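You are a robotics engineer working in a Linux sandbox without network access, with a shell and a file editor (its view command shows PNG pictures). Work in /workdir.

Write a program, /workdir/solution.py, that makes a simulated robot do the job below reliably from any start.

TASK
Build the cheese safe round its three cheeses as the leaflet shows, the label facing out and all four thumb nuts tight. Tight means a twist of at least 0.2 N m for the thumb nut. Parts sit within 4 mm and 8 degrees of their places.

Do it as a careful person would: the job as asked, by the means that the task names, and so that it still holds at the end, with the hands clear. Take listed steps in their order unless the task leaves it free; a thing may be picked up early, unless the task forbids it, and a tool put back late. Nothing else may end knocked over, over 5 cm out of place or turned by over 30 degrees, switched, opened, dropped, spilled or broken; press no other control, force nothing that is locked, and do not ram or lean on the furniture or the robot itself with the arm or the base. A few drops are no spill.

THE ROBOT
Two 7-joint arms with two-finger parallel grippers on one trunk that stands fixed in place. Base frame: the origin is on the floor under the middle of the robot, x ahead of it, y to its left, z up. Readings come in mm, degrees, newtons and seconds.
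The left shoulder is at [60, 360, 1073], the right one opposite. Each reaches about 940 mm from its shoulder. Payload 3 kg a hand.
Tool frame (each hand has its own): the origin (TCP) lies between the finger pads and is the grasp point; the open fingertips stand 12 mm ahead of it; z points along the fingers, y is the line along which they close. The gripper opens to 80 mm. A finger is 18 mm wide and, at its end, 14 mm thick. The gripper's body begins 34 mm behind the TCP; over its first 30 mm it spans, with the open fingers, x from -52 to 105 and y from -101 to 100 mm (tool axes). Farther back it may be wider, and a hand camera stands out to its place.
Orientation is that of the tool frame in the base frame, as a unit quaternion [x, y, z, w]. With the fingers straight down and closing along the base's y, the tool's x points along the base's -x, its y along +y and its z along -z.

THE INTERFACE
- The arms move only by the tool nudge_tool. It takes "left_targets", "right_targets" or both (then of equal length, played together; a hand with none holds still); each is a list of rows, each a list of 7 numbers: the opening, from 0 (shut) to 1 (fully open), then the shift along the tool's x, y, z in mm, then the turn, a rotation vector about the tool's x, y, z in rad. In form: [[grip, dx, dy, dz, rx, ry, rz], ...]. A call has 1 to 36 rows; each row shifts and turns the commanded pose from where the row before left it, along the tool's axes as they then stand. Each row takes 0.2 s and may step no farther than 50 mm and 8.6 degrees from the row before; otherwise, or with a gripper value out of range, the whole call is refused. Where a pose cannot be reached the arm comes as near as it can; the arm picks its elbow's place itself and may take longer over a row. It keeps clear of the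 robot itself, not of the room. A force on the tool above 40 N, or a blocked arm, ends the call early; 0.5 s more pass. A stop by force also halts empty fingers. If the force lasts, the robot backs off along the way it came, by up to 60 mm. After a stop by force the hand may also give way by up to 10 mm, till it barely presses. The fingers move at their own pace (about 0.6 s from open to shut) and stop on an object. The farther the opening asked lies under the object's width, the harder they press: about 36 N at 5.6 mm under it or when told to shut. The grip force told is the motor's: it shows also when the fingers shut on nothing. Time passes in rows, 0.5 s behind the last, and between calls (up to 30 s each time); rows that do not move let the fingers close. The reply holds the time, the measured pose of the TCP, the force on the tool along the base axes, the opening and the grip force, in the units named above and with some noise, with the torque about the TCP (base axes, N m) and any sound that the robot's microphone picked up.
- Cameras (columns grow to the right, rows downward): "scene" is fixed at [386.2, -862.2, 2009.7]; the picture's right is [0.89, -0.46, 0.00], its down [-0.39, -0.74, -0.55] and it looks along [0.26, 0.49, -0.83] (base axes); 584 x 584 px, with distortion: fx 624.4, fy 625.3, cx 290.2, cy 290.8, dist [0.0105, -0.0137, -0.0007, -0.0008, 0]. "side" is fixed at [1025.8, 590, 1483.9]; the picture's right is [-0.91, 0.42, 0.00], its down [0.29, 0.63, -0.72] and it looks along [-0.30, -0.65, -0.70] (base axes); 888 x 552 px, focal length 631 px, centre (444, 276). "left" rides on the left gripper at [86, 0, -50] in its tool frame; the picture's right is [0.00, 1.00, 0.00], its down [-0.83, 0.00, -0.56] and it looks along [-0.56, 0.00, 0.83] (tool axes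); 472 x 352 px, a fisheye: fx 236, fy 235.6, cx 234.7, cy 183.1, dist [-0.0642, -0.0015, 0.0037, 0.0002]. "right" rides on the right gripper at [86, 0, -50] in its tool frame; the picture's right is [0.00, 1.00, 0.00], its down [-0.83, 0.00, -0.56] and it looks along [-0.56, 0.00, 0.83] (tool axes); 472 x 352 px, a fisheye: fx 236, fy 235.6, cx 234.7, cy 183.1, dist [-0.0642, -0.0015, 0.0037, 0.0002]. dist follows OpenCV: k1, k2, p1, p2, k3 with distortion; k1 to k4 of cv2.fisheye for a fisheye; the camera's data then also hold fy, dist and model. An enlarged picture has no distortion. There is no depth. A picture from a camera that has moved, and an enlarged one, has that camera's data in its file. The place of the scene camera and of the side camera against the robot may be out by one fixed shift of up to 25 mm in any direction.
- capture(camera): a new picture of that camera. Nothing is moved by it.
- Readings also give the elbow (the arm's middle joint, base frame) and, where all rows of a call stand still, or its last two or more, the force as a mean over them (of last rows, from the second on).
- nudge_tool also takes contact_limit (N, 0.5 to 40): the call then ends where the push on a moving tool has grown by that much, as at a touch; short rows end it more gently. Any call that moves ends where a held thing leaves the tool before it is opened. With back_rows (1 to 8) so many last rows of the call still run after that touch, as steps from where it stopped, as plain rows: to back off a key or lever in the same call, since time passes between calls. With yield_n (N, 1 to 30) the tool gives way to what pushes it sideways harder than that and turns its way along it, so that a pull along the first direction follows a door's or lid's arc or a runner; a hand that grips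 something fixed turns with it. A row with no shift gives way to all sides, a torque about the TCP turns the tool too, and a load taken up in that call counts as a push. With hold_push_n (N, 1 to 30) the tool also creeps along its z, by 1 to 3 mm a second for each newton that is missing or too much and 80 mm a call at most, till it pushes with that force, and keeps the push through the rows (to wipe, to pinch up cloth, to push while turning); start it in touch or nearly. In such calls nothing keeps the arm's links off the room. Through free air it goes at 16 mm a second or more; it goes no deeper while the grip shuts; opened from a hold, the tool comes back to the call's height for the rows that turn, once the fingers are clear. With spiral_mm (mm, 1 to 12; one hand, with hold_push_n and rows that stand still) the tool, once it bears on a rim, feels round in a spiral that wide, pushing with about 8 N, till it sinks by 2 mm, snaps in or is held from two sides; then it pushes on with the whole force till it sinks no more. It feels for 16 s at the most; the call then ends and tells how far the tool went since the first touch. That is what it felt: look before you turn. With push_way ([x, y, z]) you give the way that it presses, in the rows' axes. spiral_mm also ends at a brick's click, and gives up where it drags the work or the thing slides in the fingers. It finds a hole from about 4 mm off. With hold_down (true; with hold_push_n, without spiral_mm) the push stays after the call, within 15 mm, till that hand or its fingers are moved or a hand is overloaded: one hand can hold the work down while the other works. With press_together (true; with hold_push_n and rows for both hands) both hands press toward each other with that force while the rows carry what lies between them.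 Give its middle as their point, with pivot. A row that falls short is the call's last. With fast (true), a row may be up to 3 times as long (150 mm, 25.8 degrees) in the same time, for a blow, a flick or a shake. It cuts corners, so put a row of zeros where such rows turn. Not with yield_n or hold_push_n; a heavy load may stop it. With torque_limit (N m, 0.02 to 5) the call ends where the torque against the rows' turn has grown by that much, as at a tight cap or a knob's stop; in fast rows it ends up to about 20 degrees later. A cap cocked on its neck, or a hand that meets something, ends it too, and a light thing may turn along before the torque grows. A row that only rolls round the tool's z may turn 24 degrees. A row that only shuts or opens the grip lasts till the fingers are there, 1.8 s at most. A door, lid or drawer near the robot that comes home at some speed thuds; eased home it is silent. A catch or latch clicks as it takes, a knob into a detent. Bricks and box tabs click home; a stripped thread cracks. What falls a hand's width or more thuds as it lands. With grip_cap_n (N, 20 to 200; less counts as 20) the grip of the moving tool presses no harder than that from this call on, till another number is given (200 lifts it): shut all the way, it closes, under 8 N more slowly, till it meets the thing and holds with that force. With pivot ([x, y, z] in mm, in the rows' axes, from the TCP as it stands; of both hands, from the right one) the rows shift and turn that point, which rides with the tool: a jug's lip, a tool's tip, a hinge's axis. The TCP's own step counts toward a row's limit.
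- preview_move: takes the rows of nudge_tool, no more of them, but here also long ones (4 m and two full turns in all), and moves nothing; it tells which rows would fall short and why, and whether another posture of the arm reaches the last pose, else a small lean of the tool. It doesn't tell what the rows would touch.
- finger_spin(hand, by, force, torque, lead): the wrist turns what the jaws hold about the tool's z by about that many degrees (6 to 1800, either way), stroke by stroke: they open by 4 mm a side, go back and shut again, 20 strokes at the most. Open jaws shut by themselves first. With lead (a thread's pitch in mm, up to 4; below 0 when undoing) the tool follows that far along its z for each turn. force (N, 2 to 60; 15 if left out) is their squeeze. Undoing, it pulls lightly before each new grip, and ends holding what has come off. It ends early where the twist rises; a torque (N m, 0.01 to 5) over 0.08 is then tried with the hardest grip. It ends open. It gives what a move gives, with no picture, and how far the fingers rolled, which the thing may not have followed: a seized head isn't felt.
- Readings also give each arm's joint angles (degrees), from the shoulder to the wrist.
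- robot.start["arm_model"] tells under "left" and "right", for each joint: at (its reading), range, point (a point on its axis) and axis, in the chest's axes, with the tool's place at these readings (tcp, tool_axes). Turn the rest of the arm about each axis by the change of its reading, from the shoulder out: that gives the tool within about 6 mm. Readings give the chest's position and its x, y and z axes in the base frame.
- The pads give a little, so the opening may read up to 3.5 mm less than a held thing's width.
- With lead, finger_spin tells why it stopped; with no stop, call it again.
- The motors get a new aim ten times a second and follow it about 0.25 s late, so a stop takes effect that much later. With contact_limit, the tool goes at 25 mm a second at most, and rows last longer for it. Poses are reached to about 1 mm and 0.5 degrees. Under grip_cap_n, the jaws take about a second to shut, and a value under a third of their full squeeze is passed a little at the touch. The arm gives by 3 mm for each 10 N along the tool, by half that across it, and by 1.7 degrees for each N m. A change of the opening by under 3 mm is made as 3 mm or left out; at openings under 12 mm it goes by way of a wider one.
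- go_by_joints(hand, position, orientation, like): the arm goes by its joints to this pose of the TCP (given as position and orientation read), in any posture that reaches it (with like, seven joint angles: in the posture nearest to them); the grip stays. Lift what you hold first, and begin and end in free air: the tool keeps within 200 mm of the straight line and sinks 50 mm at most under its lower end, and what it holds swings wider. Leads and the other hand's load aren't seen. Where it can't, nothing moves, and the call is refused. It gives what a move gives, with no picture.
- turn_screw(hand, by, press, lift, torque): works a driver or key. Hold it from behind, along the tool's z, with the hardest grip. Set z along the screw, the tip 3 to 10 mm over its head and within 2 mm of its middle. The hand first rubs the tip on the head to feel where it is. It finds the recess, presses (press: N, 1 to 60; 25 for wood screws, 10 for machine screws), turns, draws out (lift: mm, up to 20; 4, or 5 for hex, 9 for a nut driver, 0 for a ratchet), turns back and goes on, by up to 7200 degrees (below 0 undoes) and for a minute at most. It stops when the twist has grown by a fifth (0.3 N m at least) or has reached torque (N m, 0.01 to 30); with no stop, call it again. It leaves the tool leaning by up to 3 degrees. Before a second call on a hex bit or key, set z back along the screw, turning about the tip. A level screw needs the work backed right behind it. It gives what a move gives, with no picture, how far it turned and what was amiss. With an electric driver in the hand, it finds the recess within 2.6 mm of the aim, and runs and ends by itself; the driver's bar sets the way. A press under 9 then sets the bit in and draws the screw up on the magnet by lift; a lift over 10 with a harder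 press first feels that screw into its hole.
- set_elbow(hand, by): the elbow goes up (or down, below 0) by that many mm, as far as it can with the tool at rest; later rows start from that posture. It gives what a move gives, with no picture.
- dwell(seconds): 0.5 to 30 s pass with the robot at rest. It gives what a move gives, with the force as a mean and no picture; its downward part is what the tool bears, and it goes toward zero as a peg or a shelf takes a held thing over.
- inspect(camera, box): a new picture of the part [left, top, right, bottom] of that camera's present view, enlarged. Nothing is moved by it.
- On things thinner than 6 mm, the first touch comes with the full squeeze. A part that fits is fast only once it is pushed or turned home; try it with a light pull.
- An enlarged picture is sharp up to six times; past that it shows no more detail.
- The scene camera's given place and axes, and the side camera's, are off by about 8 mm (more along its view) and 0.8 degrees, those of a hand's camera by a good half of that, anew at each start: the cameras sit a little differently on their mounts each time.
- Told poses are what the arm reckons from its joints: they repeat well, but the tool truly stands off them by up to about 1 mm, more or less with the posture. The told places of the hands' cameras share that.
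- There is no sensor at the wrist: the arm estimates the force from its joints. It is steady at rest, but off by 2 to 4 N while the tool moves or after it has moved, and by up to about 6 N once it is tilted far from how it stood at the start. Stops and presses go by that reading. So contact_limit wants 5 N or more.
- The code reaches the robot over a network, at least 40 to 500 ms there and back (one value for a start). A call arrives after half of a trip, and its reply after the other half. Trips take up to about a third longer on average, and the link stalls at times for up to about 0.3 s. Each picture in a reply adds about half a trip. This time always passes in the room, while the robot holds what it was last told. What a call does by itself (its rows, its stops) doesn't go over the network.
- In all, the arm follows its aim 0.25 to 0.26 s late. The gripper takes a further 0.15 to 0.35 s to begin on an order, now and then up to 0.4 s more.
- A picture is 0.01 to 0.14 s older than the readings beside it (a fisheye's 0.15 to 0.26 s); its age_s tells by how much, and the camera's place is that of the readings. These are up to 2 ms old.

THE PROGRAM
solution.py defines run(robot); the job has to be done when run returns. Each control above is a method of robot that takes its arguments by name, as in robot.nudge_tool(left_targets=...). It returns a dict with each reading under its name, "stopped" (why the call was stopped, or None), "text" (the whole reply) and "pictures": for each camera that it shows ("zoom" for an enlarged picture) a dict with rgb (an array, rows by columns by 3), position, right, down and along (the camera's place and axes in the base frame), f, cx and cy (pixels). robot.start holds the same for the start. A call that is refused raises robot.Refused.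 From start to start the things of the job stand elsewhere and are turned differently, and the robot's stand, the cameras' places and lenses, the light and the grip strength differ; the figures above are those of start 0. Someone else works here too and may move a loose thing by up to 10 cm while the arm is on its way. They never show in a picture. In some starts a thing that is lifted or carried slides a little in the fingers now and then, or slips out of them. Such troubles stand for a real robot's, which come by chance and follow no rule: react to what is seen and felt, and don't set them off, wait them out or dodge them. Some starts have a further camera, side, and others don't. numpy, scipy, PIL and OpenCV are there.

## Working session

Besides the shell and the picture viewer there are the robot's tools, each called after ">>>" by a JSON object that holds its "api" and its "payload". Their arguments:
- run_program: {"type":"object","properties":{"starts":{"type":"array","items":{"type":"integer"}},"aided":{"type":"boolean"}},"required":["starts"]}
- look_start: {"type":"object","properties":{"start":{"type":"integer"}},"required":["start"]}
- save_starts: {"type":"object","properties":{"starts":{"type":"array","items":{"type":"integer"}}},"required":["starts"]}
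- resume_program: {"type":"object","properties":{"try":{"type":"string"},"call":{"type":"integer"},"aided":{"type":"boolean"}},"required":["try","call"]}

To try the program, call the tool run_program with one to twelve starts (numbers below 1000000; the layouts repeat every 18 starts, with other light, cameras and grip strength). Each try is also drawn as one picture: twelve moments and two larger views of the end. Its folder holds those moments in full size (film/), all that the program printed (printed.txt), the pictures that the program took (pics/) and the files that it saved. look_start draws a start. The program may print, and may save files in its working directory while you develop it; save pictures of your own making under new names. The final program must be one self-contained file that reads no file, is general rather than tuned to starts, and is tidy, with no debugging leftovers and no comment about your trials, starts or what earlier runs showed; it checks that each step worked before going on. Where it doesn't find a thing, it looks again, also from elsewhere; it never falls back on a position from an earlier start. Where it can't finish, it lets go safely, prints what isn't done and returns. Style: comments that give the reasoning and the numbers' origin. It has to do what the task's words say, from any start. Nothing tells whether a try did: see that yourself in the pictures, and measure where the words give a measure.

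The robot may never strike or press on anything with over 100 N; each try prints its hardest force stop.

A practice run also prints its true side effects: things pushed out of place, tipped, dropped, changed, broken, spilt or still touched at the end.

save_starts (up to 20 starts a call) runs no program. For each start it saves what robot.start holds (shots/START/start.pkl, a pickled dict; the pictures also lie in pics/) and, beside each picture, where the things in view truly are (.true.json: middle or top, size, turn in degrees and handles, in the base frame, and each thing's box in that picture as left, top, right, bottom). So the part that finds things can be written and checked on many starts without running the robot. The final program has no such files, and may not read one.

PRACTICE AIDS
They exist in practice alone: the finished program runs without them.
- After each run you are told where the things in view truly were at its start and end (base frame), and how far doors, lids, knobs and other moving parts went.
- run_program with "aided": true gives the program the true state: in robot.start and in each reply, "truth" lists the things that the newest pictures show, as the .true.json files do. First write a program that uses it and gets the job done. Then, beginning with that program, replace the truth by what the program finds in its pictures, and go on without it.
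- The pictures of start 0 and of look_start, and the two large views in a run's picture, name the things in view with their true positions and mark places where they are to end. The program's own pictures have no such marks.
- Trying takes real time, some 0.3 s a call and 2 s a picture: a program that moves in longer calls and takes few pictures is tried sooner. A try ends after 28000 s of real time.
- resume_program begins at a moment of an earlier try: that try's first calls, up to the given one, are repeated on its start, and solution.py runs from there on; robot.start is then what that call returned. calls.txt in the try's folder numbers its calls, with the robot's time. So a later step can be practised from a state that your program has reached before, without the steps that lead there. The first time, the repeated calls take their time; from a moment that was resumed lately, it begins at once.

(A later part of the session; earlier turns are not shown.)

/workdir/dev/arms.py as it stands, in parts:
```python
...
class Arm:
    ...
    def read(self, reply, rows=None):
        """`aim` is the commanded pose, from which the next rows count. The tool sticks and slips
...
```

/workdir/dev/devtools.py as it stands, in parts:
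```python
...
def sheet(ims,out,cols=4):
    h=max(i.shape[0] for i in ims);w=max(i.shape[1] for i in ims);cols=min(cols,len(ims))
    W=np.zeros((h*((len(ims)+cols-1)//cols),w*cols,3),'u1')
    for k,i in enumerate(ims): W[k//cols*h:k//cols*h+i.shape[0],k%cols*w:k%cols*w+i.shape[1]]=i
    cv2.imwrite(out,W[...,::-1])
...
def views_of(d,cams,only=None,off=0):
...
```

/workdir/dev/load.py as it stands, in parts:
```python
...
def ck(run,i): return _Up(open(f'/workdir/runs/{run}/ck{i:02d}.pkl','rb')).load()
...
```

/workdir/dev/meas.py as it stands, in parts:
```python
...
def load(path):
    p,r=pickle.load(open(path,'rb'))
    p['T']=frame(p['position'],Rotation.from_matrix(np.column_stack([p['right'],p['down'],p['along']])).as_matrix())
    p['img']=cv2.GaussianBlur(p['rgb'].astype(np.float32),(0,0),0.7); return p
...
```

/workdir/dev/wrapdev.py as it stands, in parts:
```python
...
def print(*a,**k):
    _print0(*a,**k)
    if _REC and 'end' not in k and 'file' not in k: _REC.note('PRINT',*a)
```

```bash
cd /workdir/dev; cat builder.py
```

```text
# ----------------------------------------------------------------------------
# Grips
# ----------------------------------------------------------------------------

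def roof_grips():
    """By the handle. Where the arm is too short for that the hand leans; the light roof turns with the pads."""
    return [Grip(tool_pose(0, 0, 27, yaw, 0, lean), 16, 19, hover=70, drawback=abs(lean),
                 settled=tool_pose(0, 0, 27, yaw))
            for lean in (0, 3, -3, 6, -6, 9, -9, 12, -12) for yaw in (0, 180)]


def rim_grips():
    """One finger in the base's recess, one outside its long edge. Off the middle,
    away from the camera's side, so that the camera clears the rod."""
    return [Grip(tool_pose(-side * along, 69.7 * edge, 27.5, 90 - 90 * side), 46.6, 5, hover=60)
            for along in (15, 22, 30) for side in (-1, 1) for edge in (-1, 1)]


def rack_grips():
    """By an end bar, 11 mm towards the camera, so that the rod passes between the hand's body and the camera."""
    return [Grip(tool_pose(82 * end, 11 * side, 25.5, 90 * side), 8, 15, hover=70)
            for end in (-1, 1) for side in (-1, 1)]


def cheese_grips(kind):
    """Low down, where the cone is nearly upright too, and a little towards the rack's
    middle, which keeps the hand's body off the rods. A cheese is round, so the
    hand may come from any side; squarely across the slate is best."""
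    height, width = {"goat cheese": (15, 44.8), "washed cheese": (16, 44), "ashed cheese": (17, 42)}[kind]
    depth = SHAPES[kind].high[2] - height + 12
    return [Grip(turn("z", about) @ pose, width, depth, hover=depth + 25, drawback=abs(about) / 10, settled=pose,
                 shut=width - 3.5)
            for about in range(-90, 90, 15)
            for pose in (tool_pose(-3 * np.sign(CHEESES[kind]), 0, height, yaw) for yaw in (0, 180))]


def post_grips():
    """At the very top, so that the hand's body stays 7 mm over the rod when the post is home."""
    return [Grip(tool_pose(0, 0, POST_HEIGHT - 5, yaw), 26, 17) for yaw in (0, 90, 180, 270)]


def corner_grips(panel):
    """A top corner, with the hand tilted back in the panel's plane. That reaches
    farther, and leaves the top rail free for the other hand."""
    half = panel.shape.high[0]
    return [Grip(tool_pose(end * (half - inward), 0, PANEL_HEIGHT - 0.8 * inward, 90 - 90 * end, -tilt), 6,
                 1.3 * inward + 12, drawback=(12 - inward) + abs(tilt - 45) / 5)
            for end in (-1, 1) for inward in (12, 9, 6) for tilt in (35, 45, 55, 65)]


def rail_grip(panel, end):
    """The top rail, upright, so near one end that the camera looks down on that end's face."""
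    return Grip(tool_pose(end * (panel.shape.high[0] - 42), 0, PANEL_HEIGHT - 5, 90 - 90 * end), 6, 17)


def nut_grips():
    """The fingertips end 2 mm over the nut's underside."""
    return [Grip(tool_pose(0, 0, 14, yaw), 25, 16, settled=tool_pose(0, 0, 14, 0)) for yaw in range(0, 360, 15)]


# ----------------------------------------------------------------------------
# Sliding the base
# ----------------------------------------------------------------------------

def slide_route(start, obstacles, grip, arm, goal_cost):
    """The base's poses on the cheapest way to a good goal, on a lattice of 10 mm
    and 5 degrees. goal_cost takes a function that carries a point of the base to
    all poses of the lattice, and their yaws."""
    low, high = np.array(TABLE_AREA)
    free = np.pad(np.ones((high - low) // 2, np.uint8), 1)

    def cells(points):
        return tuple(np.moveaxis(((points[..., :2] - low) / 2 + 1).astype(int).clip(0, np.array(free.shape) - 1), -1, 0))

    free[cells(obstacles)] = 0
    room_map = 2 * cv2.distanceTransform(free, cv2.DIST_L2, 5)
    steps = np.stack(np.meshgrid(np.arange(-30, 11), np.arange(-55, 11), np.arange(-9, 10), indexing="ij"), -1)
    x, y, yaws = np.moveaxis(steps * (10, 10, 5) + (*start[:2, 3], yaw_of(start)), -1, 0)
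    cos, sin = np.cos(np.radians(yaws)), np.sin(np.radians(yaws))

    def carried(point):
        return np.stack([x + cos * point[0] - sin * point[1], y + sin * point[0] + cos * point[1],
                         np.full(x.shape, TABLE + point[2])], -1)

    fingers = apply(grip.pose, corners((-9, -grip.opening / 2 - 14, 0), (9, grip.opening / 2 + 14, 0)))
    outline = np.vstack([along_edges(rectangle(118, 93, 0), 12)[0], corners((-118, -93, 0), (118, 93, 0)), fingers])
    room = np.min([room_map[cells(carried(point))] for point in outline], 0)
    toll = np.where((room > 3) & (arm.spare_reach(carried(grip.pose[:3, 3])) > 6), 1 + 150 / room.clip(3) ** 2, np.inf)
    number = np.arange(toll.size).reshape(toll.shape)
    first = number[(steps == 0).all(-1)][0]
    toll.flat[first] = 1
    inner = np.argwhere(np.isfinite(toll))
    links = []
    for move in lattice((-1, -1, -1), (1, 1, 1), 1).astype(int):
        a, b = tuple(inner.T), tuple((inner + move).clip(0, np.array(toll.shape) - 1).T)
        links.append(np.column_stack([number[a], number[b], 10 * np.linalg.norm(move) * toll[b]]))
    links = np.vstack(links)
    links = links[np.isfinite(links[:, 2]) & (links[:, 0] != links[:, 1])]
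    graph = coo_matrix((links[:, 2], links[:, :2].T.astype(int)), shape=(toll.size,) * 2)
    cost, before = dijkstra(graph, indices=first, return_predecessors=True)
    cost = cost + np.where(room > 8, goal_cost(carried, yaws), np.inf).ravel()
    if not np.isfinite(cost.min()):
        raise Failure("there is no way to slide the base to where the arm can work on it")
    route = [cost.argmin()]
    while route[-1] != first:
        route.append(before[route[-1]])
    return [placed(x.flat[i], y.flat[i], TABLE, yaws.flat[i]) for i in route[::-1]]


# ----------------------------------------------------------------------------
# The job
# ----------------------------------------------------------------------------

CHEESES = {"goat cheese": -52, "ashed cheese": 0, "washed cheese": 52}     # along the rack, as the leaflet shows
PANELS = ("labelled panel", "long panel", "short panel")
# Each panel with the rods that it stands between, its own x running from the
# first to the second. The front is the base's -y side, and so is the label's.
WALLS = [("long panel", ((-95, 70), (95, 70))), ("short panel", ((95, -70), (95, 70))),
         ("short panel", ((-95, -70), (-95, 70))), ("labelled panel", ((-95, -70), (95, -70)))]
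HAND_OVER = (560, -20, TABLE + 50)      # where the left hand holds a panel out for the right one
POST_YAWS = {(-95, -70): 0, (95, -70): 90, (95, 70): 180, (-95, 70): 270}     # both grooves face along the walls


class Builder(Bench):
    def steps(self):
        steps = [("look round", self.survey), ("clear the roof out of the way", self.park_roof),
                 ("bring the base within reach", self.fetch_base), ("rack", self.fit_rack),
                 ("slide the base to the work place", self.slide_to_work)]
        steps += [(kind, partial(self.set_cheese, kind)) for kind in CHEESES]
        steps += [(f"post {i + 1}", partial(self.set_post, rod)) for i, rod in enumerate(RODS)]
        steps += [(kind, partial(self.set_panel, kind, rods)) for kind, rods in WALLS]
        steps += [("roof", self.set_roof)]
        steps += [(f"nut {i + 1}", partial(self.set_nut, rod)) for i, rod in enumerate(RODS)]
        return steps

    def carry_out(self, step):
        """A step takes up from wherever its part is, so after a mishap it can simply be begun again."""
        for attempt in range(6):
            try:
                if attempt:
                    self.recover()
                return step()
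            except Mishap as mishap:
                print(f"Starting the step again: {mishap}.")
        raise Failure("it went wrong six times")

    def stand_down(self):
        pass

    @property
    def base(self):
        return self.all_of("base")[0]

    def built(self):
        return [part for part in self.parts if part.seat is not None]

    def follow_base(self):
        for part in self.built():
            part.pose = self.base.pose @ part.seat

    # -- step 0: what is where

    def survey(self):
        views, sightings = [], []
        for stances in LOOK_ROUND:
            self.move({arm: [tool_pose(*stance)] for arm, stance in zip(self.arms, stances)}, settle=2)
            views += [self.picture(arm) for arm in self.arms]
            if not self.parts:
                for view in views:
                    learn_table_tone(view)
                for kind in ("base", "roof"):
                    pose = candidates(views[1:], SHAPES[kind], *TABLE_AREA, 1)[0]
                    self.parts.append(Part(kind, nearest_turn(pose, -90, 180)))
            for view in views[-2:]:
                for part in self.parts:
                    seen = apply(view.seen_pose(part), part.shape.points)
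                    if view.shows(seen).mean() > 0.7 and np.linalg.norm(seen, axis=1).mean() < 520:
                        arm = getattr(self, view.camera.hand)
                        sightings.append(sighting(self.enlarged(arm, apply(part.pose, part.shape.points), 15), part))
        sightings = calibrate(filter(None, sightings))
        for kind, count, foot in [("rack", 1, 0), ("slate", 1, 0), *[(cheese, 1, SLATE_TOP) for cheese in CHEESES],
                                  ("post", 4, 0), ("nut", 4, 0), ("labelled panel", 1, STAND_FLOOR),
                                  ("long panel", 1, STAND_FLOOR)]:
            if len(self.find(kind, views, count, attitude=shift(z=foot))) < count:
                raise Failure(f"a {kind} is not to be found")
        # The short panels, half hidden, stand in the stand's two inner slots; each is looked at again before use.
        first, last = self.all_of(*PANELS)
        last.pose = nearest_turn(last.pose, yaw_of(first.pose), 180)
        self.parts += [Part("short panel", between(first.pose, last.pose, share)) for share in (1 / 3, 2 / 3)]
        for cheese in self.all_of(*CHEESES):
            cheese.pose = nearest_turn(placed(*cheese.place, yaw_of(self.all_of("slate")[0].pose)), -90, 180)
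        self.parts += [Part("stand", panel.pose @ shift(z=-STAND_FLOOR)) for panel in self.all_of(*PANELS)]

    # -- step 1: the base, where the right arm reaches all four rods

    def park_roof(self):
        """The base has to pass where the roof lies. The roof waits at the table's
        right end, crosswise, with its middle 60 mm inside the edge."""
        arm, roof = self.right, self.all_of("roof")[0]
        if not self.take(arm, roof, roof_grips()):
            raise Failure("the roof is out of reach")
        self.lift(arm, 30)
        cloud = self.cloud()
        spots = [placed(x, TABLE_AREA[0][1] + 60, TABLE, yaw) for x in range(680, 780, 30) for yaw in (0, 180)]
        self.put_down(arm, max(spots, key=lambda spot: clearance(self.tool_for(arm, spot), 16, cloud, roof)
                               - abs(arm.twist(self.tool_for(arm, spot))) / 5))

    def slide_base(self, grip, goal_cost):
        """With the fingers shut on the base or its rack."""
        arm, base = self.right, self.base
        route = slide_route(base.pose, self.cloud([base, *self.built()]), grip, arm, goal_cost)
        hold = inverse(base.pose) @ arm.aim
        self.move({arm: [pose @ hold for pose in route[:0:-2][::-1]]}, step=30, settle=1)
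        base.pose = arm.pose @ inverse(hold)
        base.pose = placed(*base.place[:2], TABLE, yaw_of(base.pose))
        self.follow_base()

    def rack_seat_grips(self, spare):
        """The rack's grips that the arm can also keep at the base."""
        return [grip for grip in rack_grips()
                if self.right.reaches(self.base.pose @ shift(z=FLOOR) @ grip.pose, spare)]

    def fetch_base(self):
        arm, base = self.right, self.base

        def goal_cost(carried, yaws):
            spare = np.max([arm.spare_reach(carried(grip.pose[:3, 3])) for grip in rack_grips()], 0)
            return np.where(spare > 35, 0, np.inf)

        for _ in range(3):
            if self.rack_seat_grips(20):
                return
            grip = self.take(arm, base, rim_grips())
            if not grip:
                raise Failure("the base is out of reach")
            self.leave(arm)
            self.slide_base(grip, goal_cost)
            self.let_go(arm)
            if self.look(arm, [base]):
                self.search(base)
        raise Failure("the base doesn't come along")

    # -- setting parts in

    def check_base(self, arm):
        if self.look(arm, [self.base]):
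            raise Mishap("the base isn't where it was")
        self.follow_base()

    def loose(self, kind):
        return [part for part in self.all_of(kind) if part.seat is None]

    def fetch(self, kind, grips):
        """Get a part of this kind into the right hand. The left one passes on, over the table, what lies too far."""
        for _ in range(5):
            if self.right.held:
                return self.right.held
            if self.left.held:
                self.put_down(self.left, self.free_spot(self.left))
            choices = [(arm, part) for arm in (self.right, self.left) for part in self.loose(kind)
                       if self.best_grip(arm, part, grips)]
            if not choices:
                raise Failure(f"no {kind} can be taken where it stands")
            arm, part = choices[0]
            if self.take(arm, part, grips):
                self.lift(arm, 15)
        raise Mishap(f"no {kind} came to hand")

    def bring_over(self, seat, height, see_base=True):
        """Hold the part `height` mm over its seat, by pictures of how it sits in the fingers and of the base."""
        arm = self.right
        for _ in range(3):
            self.travel(arm, self.tool_for(arm, self.base.pose @ seat, height))
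            before = self.tool_for(arm, self.base.pose @ seat)
            self.check_hold(arm)
            if see_base:
                self.check_base(arm)
            distance, angle = gap(before, self.tool_for(arm, self.base.pose @ seat))
            if distance < 3 and angle < 2:
                return

    def lower(self, arm, target, height):
        """Slide the held part down its guides."""
        if self.feel(arm, self.tool_for(arm, target, height)) > 2.5:
            raise Mishap(f"the {arm.held.kind} sticks on its way down")

    def release(self, seat, viewpoint=None):
        """Let go, and see that the part has stayed in its seat; from a second side, if in doubt."""
        arm, part = self.right, self.right.held
        self.let_go(arm)
        viewpoint = arm.aim if viewpoint is None else viewpoint
        for pose in (viewpoint, raised(viewpoint, 110) @ turn("z", 50 * np.sign(arm.twist(viewpoint)))):
            if gap(arm.aim, pose)[0] > 1:
                self.travel(arm, pose)
            part.pose = self.base.pose @ seat
            sigma = SEATED if len(part.shape.boxes) else STANDING_ROUND
            missing = self.look(arm, [part], freedoms={part: sigma})
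            distance, angle = gap(part.pose, self.base.pose @ seat)
            if not missing and distance < 3 and angle < 6:
                part.seat = placed(*(inverse(self.base.pose) @ part.pose)[:2, 3], seat[2, 3],
                                   yaw_of(part.pose) - yaw_of(self.base.pose))
                return self.follow_base()
        raise Mishap(f"the {part.kind} doesn't sit right")

    def ease_in(self, target, above, below):
        """Lower the held part from `above` to `below` mm over the target. Where it lands on a rim
        instead, the hand feels that or the part swings in the fingers: try again a little to the side."""
        arm = self.right
        for dx, dy in [(0, 0), (0, 0), (1, 0), (-1, 0), (0, 1), (0, -1), (1, 1), (-1, -1), (1, -1), (-1, 1)]:
            aim = target @ shift(0.8 * dx, 0.8 * dy)
            self.move({arm: [self.tool_for(arm, aim, above)]}, settle=1)
            touched, hold = self.feel(arm, self.tool_for(arm, aim, below)) > 2.5, arm.held.pose
            swung = not touched and self.check_hold(arm, SWUNG) > 1.5
            arm.held.pose = hold
            if not touched and not swung:
                return
            self.lift(arm, above - below + 8)
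            self.check_hold(arm)
        raise Mishap(f"the {arm.held.kind} doesn't go in")

    # -- step 2: the rack

    def fit_rack(self):
        arm, rack = self.right, self.all_of("rack")[0]
        if not arm.held:
            rack.pose = nearest_turn(rack.pose, yaw_of(self.base.pose), 180)
        self.fetch("rack", self.rack_seat_grips(15))
        seat = shift(z=FLOOR)
        self.bring_over(seat, ROD_TOP)
        self.move({arm: [self.tool_for(arm, self.base.pose @ seat, 19)]}, step=25, settle=1)
        self.check_hold(arm)
        self.check_base(arm)
        self.ease_in(self.base.pose @ seat, 9, -0.5)
        self.release(seat)

    def slide_to_work(self):
        arm, rack = self.right, self.all_of("rack")[0]

        def goal_cost(carried, yaws):
            spare = np.min([arm.spare_reach(carried((*rod, ROD_TOP + POST_HEIGHT))) for rod in RODS], 0)
            return np.where(spare > 25, 4 * np.abs(wrap(yaws + 90)) + 3 * np.maximum(80 - spare, 0), np.inf)

        grip = self.take(arm, rack, rack_grips())
        if not grip:
            raise Failure("the rack's bar is out of reach")
        self.leave(arm)
        self.slide_base(Grip(shift(z=FLOOR) @ grip.pose, grip.width, grip.depth), goal_cost)
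        self.let_go(arm)
        self.lift(arm, 100)
        self.check_base(arm)

    # -- step 3: the cheeses

    def set_cheese(self, kind):
        arm, seat = self.right, shift(CHEESES[kind], 0, FLOOR + SLAT_TOP)
        self.fetch(kind, cheese_grips(kind))
        self.bring_over(seat, 20)
        self.move({arm: [self.tool_for(arm, self.base.pose @ seat, 6)]})
        self.feel(arm, self.tool_for(arm, self.base.pose @ seat, -0.5))
        self.release(seat)

    # -- step 4: the posts

    def set_post(self, rod):
        arm, seat = self.right, placed(*rod, FLOOR, POST_YAWS[rod])
        self.fetch("post", [grip for grip in post_grips() if abs(arm.twist(self.base.pose @ seat @ grip.pose)) < 135])
        mouth = ROD_TOP - FLOOR
        self.bring_over(seat, mouth + 14)
        target = self.base.pose @ seat
        self.ease_in(target, mouth + 4, mouth - 8)
        self.lower(arm, target, 9)
        self.ease_in(target, 9, -0.5)
        self.release(seat)

    # -- steps 5 and 6: the panels

    def post_on(self, rod):
        return min(self.all_of("post"), key=lambda post: np.linalg.norm(post.place - apply(self.base.pose, (*rod, 0))))

    def panel_seat(self, rods):
        """Between the grooves as they are: a post has about 1 mm of play on its rod."""
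        a, b = np.array(rods, float)
        ends = []
        for rod, inward in zip(rods, (b - a, a - b)):
            seat = self.post_on(rod).seat
            axis = max(seat[:2, :2].T, key=lambda axis: axis @ inward)
            ends.append(seat[:2, 3] + 10 * axis)
        along = ends[1] - ends[0]
        return placed(*np.mean(ends, 0), DECK, np.degrees(np.arctan2(along[1], along[0])))

    def measure_posts(self, rods):
        arm, posts = self.right, [self.post_on(rod) for rod in rods]
        tops = [apply(post.pose, post.shape.skin[post.shape.skin[:, 2] > POST_HEIGHT - 20]) for post in posts]
        if self.look(arm, posts, tops, reach=4):
            raise Mishap("a post isn't where it was")
        for post in posts:
            post.seat = inverse(self.base.pose) @ post.pose

    def hand_over(self, panel):
        """The left hand holds the panel out, far end to the right, just over the table;
        the right one looks at its face and at its end, and takes it by the top rail."""
        left, right = self.left, self.right
        end = -np.sign(left.grip.pose[0, 3])
        grip = rail_grip(panel, end)
        self.travel(left, self.tool_for(left, placed(*HAND_OVER, -90 * end)))
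        self.leave(left)
        try:
            above = panel.pose @ grip.pose @ shift(z=-grip.hover)
            views = []
            for pose in (above @ shift(65, 25, -30) @ turn("z", 65), above):
                self.travel(right, pose, grip.opening, make_room=False)
                views.append(self.enlarged(right, apply(panel.pose, panel.shape.skin), 10))
            if fit(views, {panel: HELD_OUT}, self.in_room(), 16, (3, 2, 1.2, 0.8, 0.6))[panel] < 0.4:
                raise Mishap(f"the {panel.kind} can't be made out in the left hand")
            self.reach_round(right, panel.pose @ grip.pose, grip)
            self.close_on(right, panel, grip)
        except Mishap:
            panel.pose, panel.hand, left.held = inverse(left.pose) @ panel.pose, left.name, panel
            raise
        self.let_go(left)

    def set_panel(self, kind, rods):
        left, right = self.left, self.right
        if not right.held:
            panel = left.held or min(self.loose(kind), key=lambda part: np.linalg.norm(part.place - left.shoulder))
            if not left.held:
                if not self.take(left, panel, corner_grips(panel)):
                    raise Failure(f"the {kind} can't be taken from its stand")
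                self.feel(left, raised(left.aim, 32))
            self.hand_over(panel)
        if kind != "labelled panel":
            rods = min((rods, rods[::-1]), key=lambda rods: abs(
                right.twist(self.tool_for(right, self.base.pose @ self.panel_seat(rods)))))
        mouth = EAVES - DECK
        # Right over its slot the panel would hide one of the posts.
        seat = self.panel_seat(rods)
        aside = shift(*(-45 if kind == "labelled panel" else 45) * seat[:2, 3] / np.linalg.norm(seat[:2, 3])) @ seat
        self.bring_over(aside, mouth + 36)
        self.measure_posts(rods)
        seat = self.panel_seat(rods)
        self.bring_over(seat, mouth + 14, see_base=False)
        target = self.base.pose @ seat
        self.ease_in(target, mouth + 4, mouth - 10)
        self.lower(right, target, -0.5)
        outward = np.degrees(np.arctan2(*(target[:2, 3] - self.base.place[:2])[::-1]))
        faces = [tool_pose(*target[:2, 3], TABLE + ROD_TOP + 40, outward + aside) for aside in (0, 30, -30, 50, -50)]
        self.release(seat, next(pose for pose in faces if abs(right.twist(pose)) < 125))

    # -- step 7: the roof

    def set_roof(self):
        arm, seat = self.right, shift(z=EAVES)
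        mouth = ROD_TOP - EAVES
        if not arm.held:
            # The held roof hides everything, so the rods are looked at first, from where the hand will be.
            self.travel(arm, self.base.pose @ tool_pose(0, 0, ROD_TOP + 90, 0), 80)
            self.check_base(arm)
        self.fetch("roof", roof_grips())
        seat = min((seat, seat @ turn("z", 180)),
                   key=lambda seat: abs(arm.twist(self.tool_for(arm, self.base.pose @ seat))))
        self.bring_over(seat, mouth + 14, see_base=False)
        target = self.base.pose @ seat
        self.ease_in(target, mouth + 4, mouth - 8)
        self.lower(arm, target, -0.5)
        self.release(seat)

    # -- step 8: the nuts

    def set_nut(self, rod):
        arm = self.right
        nut = self.fetch("nut", nut_grips())
        tip = Part("rod tip", self.base.pose @ shift(*rod, ROD_TOP))
        seat = placed(*rod, ROD_TOP, arm.easy_yaw(tip.place) + 60 - yaw_of(self.base.pose))
        self.bring_over(seat, 18, see_base=False)
        if self.look(arm, [tip], reach=3):
            raise Mishap("the rod's tip isn't where it should be")
        target = placed(*tip.place, yaw_of(self.base.pose @ seat))
        self.move({arm: [self.tool_for(arm, target, 4)]}, settle=1)
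        self.robot.note("touch", self.feel(arm, self.tool_for(arm, target, -6), 5.0), self.pose_of(nut)[:3, 3] - tip.place)
        for _ in range(5):
            reply = self.robot.finger_spin(hand=arm.name, by=1800, force=15, torque=0.3, lead=1.0)
            arm.read(reply)
            self.robot.note("SPIN", reply["stopped"], arm.stance(arm.pose), {k: v for k, v in reply.items() if k[:4] not in ("left", "ches", "text", "pict")}, reply["text"][:400])
            if arm.pose[2, 3] < TABLE + EAVES + 10 + 14.5:
                break
        arm.opening = 38
        self.release(placed(*rod, EAVES + 10, 0))
```

```bash
cd /workdir/dev; cat build.py wrapdev.py load.py devtools.py fake.py lg x2.py; ls ../runs | tail -30; nproc; free -g
```

```text
#!/usr/bin/env python3
"""build.py [final] [stop=N] [resume=RUN:step] [skip=a,b] [extra=file]"""
import sys,pickle,base64,pickletools,io
D='/workdir/dev/'; A=dict((a.split('=',1)+[''])[:2] for a in sys.argv[1:])
src=''.join(open(D+f+'.py').read() for f in 'geo shapes vision finder arms bench builder'.split())
if 'final' not in A:
    res='None'
    if 'resume' in A:
        run,i=A['resume'].split(':'); raw=open(f'/workdir/runs/{run}/ck{int(i):02d}.pkl','rb').read()
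        f=io.BytesIO(raw)
        for op,_,_ in pickletools.genops(f): pass
        n=pickle.load(f); res=repr((int(i),n,base64.b64encode(raw).decode())); print('resume at call',n)
    src+=open(D+'rec.py').read()+open(D+'wrapdev.py').read()
    src+=f"RESUME={res}\nSTOP={A.get('stop',99)}\nSKIP={A.get('skip','').split(',')}\nEXTRA=None\n"
    if 'extra' in A: src+=open(D+A['extra']).read()
open('/workdir/solution.py','w').write(src); compile(src,'solution.py','exec')
import os as _os
np.set_printoptions(suppress=True,precision=2,linewidth=200)
_REC=None
def _e(a,b): return to_step(inverse(a)@b)*[1,1,1,57.3,57.3,57.3]
def _p(P): return np.r_[P[:3,3],yaw_of(P),tilt_of(P)]
def _overlay(view,parts,others):
    im=view.rgb.clip(0,255).astype('u1').copy()
    for t in traces_of([view],parts,others,0.6):
        good=t.weight*(np.abs(t.linearise()[0])<np.maximum(.5*t.scale,.7))>.3
        for q,g in zip(t.pixels,good): cv2.circle(im,(int(q[0]*16),int(q[1]*16)),9,(0,255,255) if g else (255,0,255),-1,cv2.LINE_AA,4)
    return im
_fit0=fit
def fit(views,freedoms,others=(),*a,**k):
    before={p:p.pose for p in freedoms}
    r=_fit0(views,freedoms,others,*a,**k)
    if _REC and 'widths' not in k and not (len(views)==1 and a==() and k.get('reach')==0):
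        for p in freedoms: _REC.note('  fit',p.kind,p.hand or '','sup %.2f'%r[p],'d',_e(before[p],p.pose),'at',to_step(inverse(before[p]@inverse(before[p]))@p.pose@turn('x',180))*[1,1,1,57.3,57.3,57.3] if p.hand else _p(p.pose))
        if views and _REC.n>_SURVEYED[0]:
            ims=[cv2.resize(_overlay(v,list(freedoms),list(dict.fromkeys([*others,*freedoms]))),(472,472)) for v in views]
            _os.makedirs('ov',exist_ok=True); cv2.imwrite(f'ov/{_REC.n:04d}_{list(freedoms)[0].kind.split()[0]}.jpg',np.hstack(ims)[...,::-1],[1,88])
    return r
_SURVEYED=[0]
_held0=fit_held
def fit_held(view,part,sigma,others):
    p0=part.pose; r=_held0(view,part,sigma,others)
    if _REC:
        _REC.note('  hold',part.kind,'sup %.2f'%r,'d(tool)',_e(np.eye(4),part.pose@inverse(p0)),'at',_e(np.eye(4),part.pose@turn('x',180)))
        _os.makedirs('ov',exist_ok=True); cv2.imwrite(f'ov/{_REC.n:04d}_hold_{part.kind.split()[0]}.jpg',cv2.resize(_overlay(view,[part],others),(472,472))[...,::-1],[1,88])
    return r
_play0=Rig.play
def _play(s,rows,**o):
    r=_play0(s,rows,**o)
    _REC.note('play',*[f'{a.name[0]}{len(q)} {a.stance(a.pose)} w{a.width} g{s.robot.last.get(a.name+"_grip_force")} F{a.force} M{np.array(s.robot.last[a.name+"_moment"])}' for a,q in rows.items()],o or '')
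    return r
Rig.play=_play
class _Pk(_pickle.Pickler):
    def persistent_id(s,o):
        if isinstance(o,Recorder): return 'robot'
        if isinstance(o,Shape):
            for k,v in SHAPES.items():
                if v is o: return 'shape:'+k
        if isinstance(o,type) and globals().get(o.__name__) is o: return 'class:'+o.__name__
class _Up(_pickle.Unpickler):
    def persistent_load(s,i):
        return _REC if i=='robot' else SHAPES[i[6:]] if i[:6]=='shape:' else globals()[i[6:]]
def run(robot):
    global _REC
    robot=_REC=Recorder(robot); first=0
    if RESUME:
        import io,base64
        first,n0,blob=RESUME; b=_Up(io.BytesIO(base64.b64decode(blob))).load(); robot.n=n0
        if 'left_position' in robot.start:
            for a in b.arms: a.read(robot.start)
    else: b=Builder(robot)
    steps=b.steps()
    try:
        for i,(name,step) in enumerate(steps):
            if i<first or name in SKIP: continue
            if i>=STOP: break
            with open(f'ck{i:02d}.pkl','wb') as f: _Pk(f).dump(b); _pickle.dump(robot.n,f)
            robot.note('=====',i,name); t=robot.clock
            _SURVEYED[0]=10**9 if i==0 else 0
            b.carry_out(step)
            print(i,name,'%.0f'%(robot.clock-t),end='; ')
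        with open(f'ck{i if i>=STOP else i+1:02d}.pkl','wb') as f: _Pk(f).dump(b); _pickle.dump(robot.n,f)
        if EXTRA: EXTRA(b)
    except Exception as e:
        robot.note('EXC',_traceback.format_exc()); print('\nFAILED',name,repr(e))
        b.stand_down()
_print0=print
def print(*a,**k):
    _print0(*a,**k)
    if _REC and 'end' not in k and 'file' not in k: _REC.note('PRINT',*a)
# offline loader: exec all sources + devtools, and load checkpoints
import sys,pickle,io
D='/workdir/dev/'
for f in 'geo shapes vision finder arms bench builder devtools'.split(): exec(compile(open(D+f+'.py').read(),D+f+'.py','exec'))
class _Up(pickle.Unpickler):
    def persistent_load(s,i):
        return None if i=='robot' else SHAPES[i[6:]] if i[:6]=='shape:' else globals()[i[6:]]
def ck(run,i): return _Up(open(f'/workdir/runs/{run}/ck{i:02d}.pkl','rb')).load()
def P_(P): return np.r_[P[:3,3],yaw_of(P),tilt_of(P)]
import pickle, json, glob, time
np.set_printoptions(suppress=True,precision=2,linewidth=160)
def load_view(path,cams):
    p,r=pickle.load(open(path,'rb'))
    h='left' if np.linalg.norm(p['position']-r['left_position'])<110 else 'right'
    return View(p,cams[h],frame(r[h+'_position'],Rotation.from_quat(r[h+'_orientation']).as_matrix()),r[h+'_gripper_width'])
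KIND={'cheese safe base':'base','grooved post':'post','slatted rack':'rack','long gauze panel':'long panel','short gauze panel':'short panel','labelled gauze panel':'labelled panel','cheese safe roof':'roof','thumb nut':'nut'}
def truth_parts(s):
    T={}
    for f in glob.glob(f'/workdir/shots/{s}/pics/*.true.json'):
        for t in json.load(open(f))['things']: T[(t['name'],tuple(t['centre']))]=t
    out=[]
    for t in T.values():
        k=KIND.get(t['name'],t['name']); P=placed(*t['centre'][:2],t['foot_top_z'][0],t['yaw'])
        if k=='labelled panel': P=P@shift(y=5.5)
        out.append(Part(k,P))
    return out
def overlay(view,parts,others=(),scale=1):
    im=cv2.resize(view.rgb.clip(0,255).astype('u1'),None,fx=scale,fy=scale,interpolation=cv2.INTER_CUBIC)
    for t in traces_of([view],parts,list(parts)+list(others),0.6):
        good=t.weight*(np.abs(t.linearise()[0])<np.maximum(.5*t.scale,.7))>.3
        for q,g in zip((t.pixels+.5)*scale-.5,good): cv2.circle(im,(int(q[0]*16),int(q[1]*16)),11,(0,255,255) if g else (255,0,255),-1,cv2.LINE_AA,4)
    return im
def sheet(ims,out,cols=4):
    h=max(i.shape[0] for i in ims);w=max(i.shape[1] for i in ims);cols=min(cols,len(ims))
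    W=np.zeros((h*((len(ims)+cols-1)//cols),w*cols,3),'u1')
    for k,i in enumerate(ims): W[k//cols*h:k//cols*h+i.shape[0],k%cols*w:k%cols*w+i.shape[1]]=i
    cv2.imwrite(out,W[...,::-1])
def load_record(d):
    out=[]
    with open(d+'/record.pkl','rb') as f:
        while True:
            try: n,kw,r=pickle.load(f)
            except Exception: break
            out.append((n,kw,r))
    return out
def decoded(r):
    r=dict(r); r['pictures']={c:{**{k:v for k,v in p.items() if k!='png'},'rgb':cv2.imdecode(p['png'],1)} for c,p in r['pictures'].items()}
    return r
def views_of(d,cams,only=None,off=0):
    V={}; last=None
    for i,(n,kw,r) in enumerate(load_record(d)):
        if isinstance(r,str): continue
        if 'left_position' in r: last=r
        if n in('capture','inspect') and (only is None or i+off in only):
            h=kw['camera']
            if h not in cams: continue
            p=list(decoded(r)['pictures'].values())[0]
            V[i+off]=View(p,cams[h],last[h+'_gripper_width'])
    return V
def errs(a,b): return to_step(inverse(a)@b)*[1,1,1,57.3,57.3,57.3]
#!/usr/bin/env python3
"""Kinematic smoke test of solution.py (dev build): blank pictures, fits pretend to succeed."""
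import sys,os,pickle,copy,json,glob,time
import numpy as np
from scipy.spatial.transform import Rotation as R
S=int(sys.argv[1]); os.makedirs('/tmp/fake%d'%S,exist_ok=True); os.chdir('/tmp/fake%d'%S)
G={'__name__':'sol'}; 
import types; M=types.ModuleType('sol'); sys.modules['sol']=M; G=M.__dict__
exec(compile(open('/workdir/solution.py').read(),'solution.py','exec'),G)
exec(open('/workdir/dev/devtools.py').read(),G)
globals().update({k:v for k,v in G.items() if k not in('print','__name__')})
class Fake:
    class Refused(Exception): pass
    def __init__(s):
        s.start=pickle.load(open(f'/workdir/shots/{S}/start.pkl','rb')); s.t=0
        s.P={h:frame(s.start[h+'_position'],R.from_quat(s.start[h+'_orientation']).as_matrix()) for h in('left','right')}
        s.mount={h:inverse(s.P[h])@told_pose(s.start['pictures'][h]) for h in s.P}
        s.w={h:80. for h in s.P}; s.g={h:0 for h in s.P}; s.n=0; s.pics=0
    def rep(s,**k):
        r=dict(clock=s.t,stopped=None,text='',pictures={})
        for h,P in s.P.items():
            r.update({h+'_position':list(P[:3,3]),h+'_orientation':list(R.from_matrix(P[:3,:3]).as_quat()),h+'_gripper_width':s.w[h],h+'_grip_force':s.g[h],h+'_contact_force':[0,0,0],h+'_moment':[0,0,0],h+'_joint angles':[0]*7})
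        r.update(k); return r
    def nudge_tool(s,left_targets=None,right_targets=None,**o):
        for h,rows in(('left',left_targets),('right',right_targets)):
            if not rows: continue
            assert 1<=len(rows)<=36
            for r in rows:
                assert 0<=r[0]<=1 and np.linalg.norm(r[1:4])<=50 and np.degrees(np.linalg.norm(r[4:]))<=(24 if not any(r[1:6]) else 8.6),r
                s.P[h]=s.P[h]@from_step(np.array(r[1:]))
            w=80*rows[-1][0]; s.w[h]=w; s.g[h]=0
            if WIDTH[h] is not None:
                if w<WIDTH[h]: s.w[h]=WIDTH[h]; s.g[h]=30
                else: WIDTH[h]=None
            a=getattr(B[0],h)
            if a.spare_reach(s.P[h][:3,3],s.P[h][:3,2])<0: print('  !! out of reach',h,a.stance(s.P[h]))
        s.t+=.2*len(left_targets or right_targets)+.8; s.n+=1
        return s.rep()
    def pic(s,h):
        p=dict(s.start['pictures'][h]); E=s.P[h]@s.mount[h]
        p.update(position=E[:3,3],right=E[:3,0],down=E[:3,1],along=E[:3,2]); s.t+=.5; s.pics+=1
        return p
    def capture(s,camera): return s.rep(pictures={camera:s.pic(camera)})
    def inspect(s,camera,box): return s.rep(pictures={'zoom':s.pic(camera)})
    def dwell(s,seconds): s.t+=seconds; return s.rep()
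    def finger_spin(s,hand,by,**k):
        s.P[hand]=s.P[hand]@shift(z=k.get('lead',0)*by/360); s.t+=30; return s.rep()
WIDTH={'left':None,'right':None}; B=[None]
_c0=Bench.close_on
def close_on(s,arm,part,grip): WIDTH[arm.name]=grip.width; return _c0(s,arm,part,grip)
Bench.close_on=close_on
f0=G['fit']
def fit_(views,freedoms,*a,**k):
    b={p:p.pose for p in freedoms}
    if 'real' in sys.argv: f0(views,freedoms,*a,**k)
    for p in b: p.pose=b[p]
    return {p:1. for p in b}
G['fit']=fit_; G['fit_held']=lambda *a:1.
def survey(s):
    B[0]=s; s.parts=[p for p in truth_parts(S) if p.kind in SHAPES]
    for p in s.parts:
        if p.kind in('base','roof','rack') : p.pose=nearest_turn(p.pose,-90,180)
        if 'cheese' in p.kind: goat=p; p.pose=placed(*p.place,-90)
    nuts=s.all_of('nut')
    while len(s.all_of('nut'))<4: s.parts.append(Part('nut',shift(0,40*len(s.all_of('nut'))-160)@nuts[0].pose))
    s.parts+=[Part('stand',p.pose@shift(z=-8)) for p in s.all_of(*PANELS)]
    for a in s.arms: a.camera.table_tone=np.array([0,0,5.])
Builder.survey=survey
r=Fake(); t=time.time(); G['run'](r); print('\nsim',r.t,'moves',r.n,'pics',r.pics,'cpu',time.time()-t)
print(''.join(l for l in open('log.txt').read().split('EXC')[1:]))
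#!/bin/bash
# lg RUN from to [width]
awk "/===== $2 /{p=1} /===== $3 /{p=0} p" /workdir/runs/$1/log.txt | grep '^\[' | sed 's/{.contact_limit.: \([0-9]*\).0}/CL\1/; s/stopped nudge_tool.*as was asked.*/STOP/; s/ M\[[^]]*\]//g; s/  */ /g' | cut -c1-${4:-150}
def EXTRA(b):
    arm=b.right; R=b.robot; base=b.base; N=R.note
    key=int(round(R.start['left_position'][0]*10)); 
    off={5571:0.0}.get(key,None)
    import os,re
    S=int(re.search(r'start(\d+)',os.getcwd()).group(1)) if 'start' in os.getcwd() else key
    off=[0,0.8,1.5,2.2,0,1.0][S%6]; N('S',S,os.getcwd(),'off',off)
    def roll(deg,dz=0): 
        n=int(np.ceil(abs(deg)/23.9)); return [[arm.opening/80,0,0,dz/n,0,0,float(np.radians(deg/n))]]*n
    nut=min(b.all_of('nut'),key=lambda p:np.linalg.norm(p.place-arm.shoulder))
    y0=arm.easy_yaw(nut.place)
    side=Part('nut',nut.pose,shape=RodEnd(rounds=[(0,0,[(12.3,1),(12.3,12)])],spacing=.7))
    views=[]
    for yaw in (y0-90,y0,y0+90):
        b.travel(arm,tool_pose(*nut.place[:2],TABLE+59,yaw),38); views.append(b.enlarged(arm,apply(nut.pose,nut.shape.skin),8))
        if len(views)==1: b.look(arm,[nut]); side.pose=nut.pose
    for vs in (views[:2],views[1:],views): fit(vs,{side:STANDING_ROUND},[],3)
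    fit(views,{nut:spread(10,10,3,.1,.1,.01)},[],3)
    nut.pose=placed(*side.place[:2],TABLE,y0+90); g=Grip(tool_pose(0,0,15,0),25,16)
    b.reach_round(arm,nut.pose@g.pose,g); b.close_on(arm,nut,g); N('held',_e(np.eye(4),nut.pose@turn('x',180)))
    b.enlarged(arm,apply(b.pose_of(nut),nut.shape.skin),6)
    b.lift(arm,15)
    rod=min(RODS,key=lambda r:np.linalg.norm(apply(base.pose,(*r,0))-arm.shoulder))
    tip=Part('rod end',base.pose@shift(*rod,ROD_TOP)); y0=arm.easy_yaw(tip.place)
    for it in range(2):
        views=[]
        for yaw in (y0+45,y0+135):
            b.travel(arm,b.tool_for(arm,placed(*tip.place,yaw),22)); views.append(b.enlarged(arm,apply(tip.pose,tip.shape.skin),10))
        fit(views,{tip:STANDING_ROUND},[],6)
    b.enlarged(arm,apply(b.pose_of(nut),nut.shape.skin),6)
    def rel(): return np.r_[b.pose_of(nut)[:3,3]-tip.place,arm.force]
    def probe(dx):
        T=placed(*tip.place,y0+135)@shift(0,dx)
        b.move({arm:[b.tool_for(arm,T,3)]},settle=1); f0=arm.force
        b.play({arm:arm.rows([b.tool_for(arm,T,-3)],1.0)+arm.still(3)}); N('PROBE',dx,rel(),arm.force-f0)
    if S%6>=4:
        for dx in (3,2.2,1.5,.8,0,-1.5,-2.2): probe(dx)
    probe(off)
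    b.enlarged(arm,apply(b.pose_of(nut),nut.shape.skin),10)
    b.play({arm:roll(270)+arm.still(2)}); N('TURNED',rel())
    b.enlarged(arm,apply(b.pose_of(nut),nut.shape.skin),10)
    b.play({arm:arm.rows([raised(arm.aim,5)],1.0)+arm.still(3)}); N('PULLED',rel())
    b.play({arm:arm.rows([raised(arm.aim,-2.5)],1.0)+arm.still(3)}); N('BACK',rel())
    for k in range(5):
        arm.opening=33; rows=arm.still(1)+roll(-270); arm.opening=0; rows+=arm.still(1)
        b.play({arm:rows}); N('REGRIP',rel(),arm.width)
        if arm.width<20: break
        b.enlarged(arm,apply(b.pose_of(nut),nut.shape.skin),10)
        b.play({arm:roll(270)+arm.still(2)},torque_limit=0.3); N('TURNED',rel(),R.last.get('heard'))
        b.enlarged(arm,apply(b.pose_of(nut),nut.shape.skin),10)
        b.play({arm:arm.rows([raised(arm.aim,-.75)],1.0)})
    arm.opening=38; b.play({arm:arm.still(1)}); b.lift(arm,25); b.enlarged(arm,apply(tip.pose,nut.shape.skin),14)
007_start15
007_start16
007_start3
007_start4
007_start6
007_start7
007_start8
007_start9
008_start0
008_start13
009_start13
010_start13
011_start0
011_start1
011_start11
011_start2
011_start3
011_start5
012_start0
012_start1
012_start11
012_start2
012_start3
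012_start5
013_start0
013_start1
013_start2
013_start3
013_start4
013_start5
2
               total        used        free      shared  buff/cache   available
Mem:               3           0           3           0           0           3
Swap:              0           0           0
```

```bash
cd /workdir; cat dev/rec.py dev/mont.py; ls runs/012_start0/ov | grep -i -E "hold_(long|short|lab)" | head -40; ls runs/012_start11/ov | grep -i -E "(long|short|lab)" | head -80; dev/lg 012_start11 12 13 200
```

```text
# ---------------------------------------------------------------- dev wrapper
import pickle as _pickle, time as _time, traceback as _traceback
class Recorder:
    def __init__(s, robot):
        s._r=robot; s.start=robot.start; s.Refused=robot.Refused; s.n=0; s.clock=robot.start.get('clock',0)
        s.f=open('record.pkl','wb'); s.log=open('log.txt','w'); s._dump('start',{},robot.start)
    def _dump(s,name,kw,r):
        if isinstance(r,dict):
            r=dict(r); r['pictures']={c:{**{k:v for k,v in p.items() if k!='rgb'},'png':cv2.imencode('.png',p['rgb'])[1]} for c,p in r.get('pictures',{}).items()}
        _pickle.dump((name,kw,r),s.f); s.f.flush()
    def note(s,*a):
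        print(f'[{s.n} {s.clock:.0f}]',*a,file=s.log); s.log.flush()
    def __getattr__(s,name):
        def call(**kw):
            try: r=getattr(s._r,name)(**kw)
            except s.Refused as e:
                s.n+=1; s._dump(name,kw,str(e)); s.note('REFUSED',name,e); raise
            s.n+=1; s.clock=r.get('clock',s.clock); s._dump(name,kw,r); s.last=r
            if r.get('stopped'): s.note('stopped',name,r['stopped'][:110])
            return r
        return call
import sys
from PIL import Image, ImageDraw
def mont(files,out,cols=3,scale=1.0):
    ims=[Image.open(f).convert('RGB') for f in files]
    ims=[im.resize((int(im.width*scale),int(im.height*scale)),Image.LANCZOS) for im in ims]
    w=max(i.width for i in ims);h=max(i.height for i in ims)
    W=Image.new('RGB',(w*min(cols,len(ims)),h*((len(ims)+cols-1)//cols)))
    for i,(im,f) in enumerate(zip(ims,files)):
        ImageDraw.Draw(im).text((3,3),f.split('/')[-1],fill=(255,255,0))
        W.paste(im,((i%cols)*w,(i//cols)*h))
    W.save(out)
if __name__=='__main__':
    mont(sys.argv[4:],sys.argv[1],int(sys.argv[2]),float(sys.argv[3]))
0404_hold_long.jpg
0409_hold_long.jpg
0412_hold_long.jpg
0435_hold_short.jpg
0440_hold_short.jpg
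0443_hold_short.jpg
0466_hold_short.jpg
0471_hold_short.jpg
0473_hold_short.jpg
0475_hold_short.jpg
0478_hold_short.jpg
0480_hold_short.jpg
0483_hold_short.jpg
0485_hold_short.jpg
0489_hold_short.jpg
0494_hold_short.jpg
0502_hold_short.jpg
0507_hold_short.jpg
0512_hold_short.jpg
0517_hold_short.jpg
0522_hold_short.jpg
0525_hold_short.jpg
0530_hold_short.jpg
0532_hold_short.jpg
0536_hold_short.jpg
0540_hold_short.jpg
0544_hold_short.jpg
0548_hold_short.jpg
0551_hold_short.jpg
0556_hold_short.jpg
0561_hold_short.jpg
0564_hold_short.jpg
0239_long.jpg
0248_long.jpg
0255_hold_long.jpg
0260_hold_long.jpg
0263_hold_long.jpg
0268_long.jpg
0270_short.jpg
0279_short.jpg
0286_hold_short.jpg
0291_hold_short.jpg
0293_hold_short.jpg
0295_hold_short.jpg
0299_hold_short.jpg
0302_hold_short.jpg
0307_short.jpg
0309_short.jpg
0318_short.jpg
0325_hold_short.jpg
0330_hold_short.jpg
0333_hold_short.jpg
0338_short.jpg
0340_labelled.jpg
0349_labelled.jpg
0356_hold_labelled.jpg
0361_hold_labelled.jpg
0364_hold_labelled.jpg
0369_labelled.jpg
[237 305] ===== 12 long panel
[238 308] play l10 [785.3 313.3 891.7 142.28 -45.23 -0.43] w18.9 g0.0 F[2.9 0.3 1.4] r6 [ 479.7 -419.8 1060.3 179.89 -0.11 -0.11] w38.9 g0.1 F[-0.2 -0.1 0.1] 
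[239 308] fit long panel sup 0.93 d [-2.69 -4.51 -0.3 -0.05 0.05 1.43] at [875.89 250.33 747.24 144.11 0.08]
[240 309] play l1 [796.1 308.4 883.4 143.97 -44.82 -0.24] w18.9 g0.0 F[1.8 2.7 1.5] 
[241 311] play l8 [815.5 294.4 859.9 143.87 -44.94 -0.2 ] w18.9 g0.1 F[0.3 0. 1.9] CL7
[242 312] play l1 [815.4 294.3 859.9 143.83 -44.81 -0.3 ] w6.4 g44.2 F[-0.1 -0.3 1.8] 
[243 315] play l8 [815.7 294. 891.5 143.83 -44.81 -0.3 ] w6.4 g44.1 F[ 0.7 -1.3 0.4] CL7
[244 318] play l15 [560.2 54.1 902.1 90.15 -44.82 0.15] w6.4 g44.1 F[ 2.1 -1.2 1.1] 
[245 321] play r8 [ 535.1 -129.9 982.3 204.96 0.2 -0.16] w18.9 g0.0 F[-0.8 -1.3 0.1] 
[247 323] play r10 [560.7 -66. 952.9 269.84 -0.24 -0.08] w18.9 g0.0 F[-1.2 -0.8 0.3] 
[248 323] fit long panel sup 0.68 d [ 3.14 0.2 0.38 -0.28 -0.39 -0.02] at [559.85 -17.57 789.83 90.02 0.37]
[249 324] play r1 [558.9 -63.3 930.4 269.84 -0.16 -0. ] w18.9 g0.0 F[-0.8 0.3 0.5] 
[250 326] play r6 [559.7 -62.9 908.1 269.84 -0.24 -0.08] w18.9 g0.2 F[0.3 0.4 1.1] CL7
[251 327] play r1 [559.7 -63.1 907.9 270.16 -0.24 0.41] w5.7 g44.2 F[-1.4 1.5 0.8] 
[252 328] play l1 [560.3 54.1 902.3 90.21 -44.72 0.09] w19.4 g0.0 F[ 1.1 -2.3 -0.3] 
[253 330] play l3 [559.8 87.1 934.4 90.21 -44.72 0.09] w19.4 g0.0 F[ 1.5 -1.5 0.4] 
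[254 334] play r16 [ 789.6 -496.5 1038. 265.06 0.25 -0.07] w5.7 g44.0 F[-0.5 0.3 -0.2] l14 [ 479.6 420.6 1058.6 179.66 -0.12 0.46] w19.4 g0.0 F[ 0.2 -0.1 -0.1] 
[255 334] hold long panel sup 0.94 d(tool) [ 0.26 0.33 -0.21 -0.32 -0.21 0.1 ] at [ -45.2 0.9 117.88 0.45 -0.49 -179.92]
[256 334] fit base sup 0.77 d [ 0.54 0.11 0.28 -0.02 -0.08 -0.13] at [ 678.02 -443.16 740.14 -95.16 0.09]
[258 334] fit post sup 0.89 d [ 1.15 1. -0.19 0.04 -0.01 -2. ] at [ 739.38 -542.84 754.07 83.43 0.04]
[258 334] fit post sup 1.00 d [ 0.48 0.89 -0.07 0. 0.01 -0.15] at [ 756.25 -354.36 753.91 174.52 0.01]
[259 336] play r5 [ 744.3 -493.5 1016.9 265.06 0.32 0.18] w5.7 g43.9 F[ 0.8 -0.6 -0.9] 
[260 336] hold long panel sup 0.93 d(tool) [ 0.23 0.08 -0.34 0.02 -0.12 -0.11] at [-45.22 1.02 117.44 -0.64 0.47 180. ]
[261 337] play r2 [ 744.8 -493. 1005.7 265.06 0.31 0.34] w5.7 g44.0 F[-0.6 -0.5 0.4] 
[262 339] play r4 [ 744.9 -492.9 992.5 265.06 0.32 0.18] w5.7 g44.0 F[-0.1 0.4 -0.2] CL7
[263 339] hold long panel sup 0.91 d(tool) [0.03 0.02 0.01 0.02 0.14 0.02] at [ -44.9 0.98 117.56 0.42 -0.44 -180. ]
[264 344] play r24 [ 745.2 -493.9 878.7 265.06 0.23 0.25] w5.7 g44.1 F[-1.5 -0.1 4.9] CL7
[265 346] play r1 [ 745.1 -494.1 877.7 265.06 0.23 0.25] w18.7 g0.0 F[-0.1 -0.2 0.7] 
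[266 347] play r2 [ 745.4 -493. 922.7 265.05 0.63 0.51] w18.7 g0.1 F[-0.2 0.4 0.2] 
[267 349] play r9 [ 748.1 -449. 945.6 325.7 0.18 -0.19] w18.7 g0.1 F[-0.7 0.1 0.5] 
[268 349] fit long panel sup 0.86 d [-0.72 -1.2 1.39 0.12 -0.06 -0.19] at [ 749.05 -449.42 761.5 84.8 0.13]
```

View /workdir/start0/pics/000_scene.png

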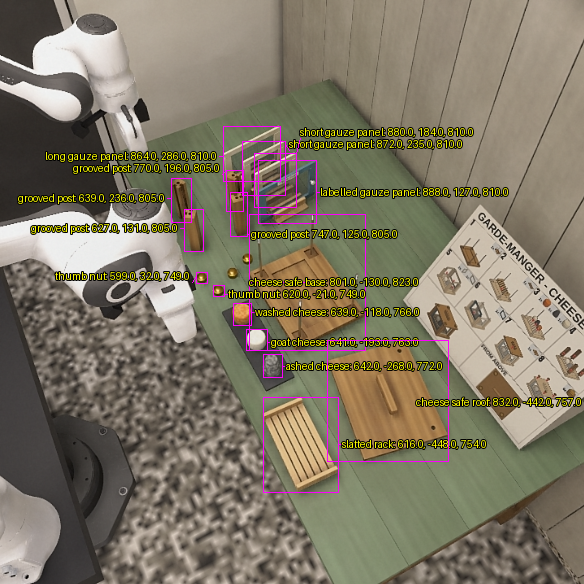

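```bash
cd /workdir; cat > /tmp/a.py <<'E'
exec(open('/workdir/dev/load.py').read())
ims=[]
for run,calls in (('012_start11',[255,260,263]),('012_start0',[466,471,473]),('012_start11',[356,361,364])):
    b=ck(run,12); cams={a.name:a.camera for a in b.arms}
    V=views_of('/workdir/runs/'+run,cams,set(calls))
    for c in calls:
        v=V[c]; print(run,c,v.rgb.shape,v.lens['f'])
        ims.append(cv2.resize(v.rgb.clip(0,255).astype('u1'),(472,472)))
sheet(ims,'/tmp/s.png',3)
E
python3 /tmp/a.py
```

```text
012_start11 255 (472, 472, 3) 315.2
012_start11 260 (472, 472, 3) 315.8
012_start11 263 (472, 472, 3) 317.0
012_start0 466 (472, 472, 3) 324.5
012_start0 471 (472, 472, 3) 322.7
012_start0 473 (472, 472, 3) 312.1
012_start11 356 (472, 472, 3) 315.2
012_start11 361 (472, 472, 3) 316.3
012_start11 364 (472, 472, 3) 315.2
```

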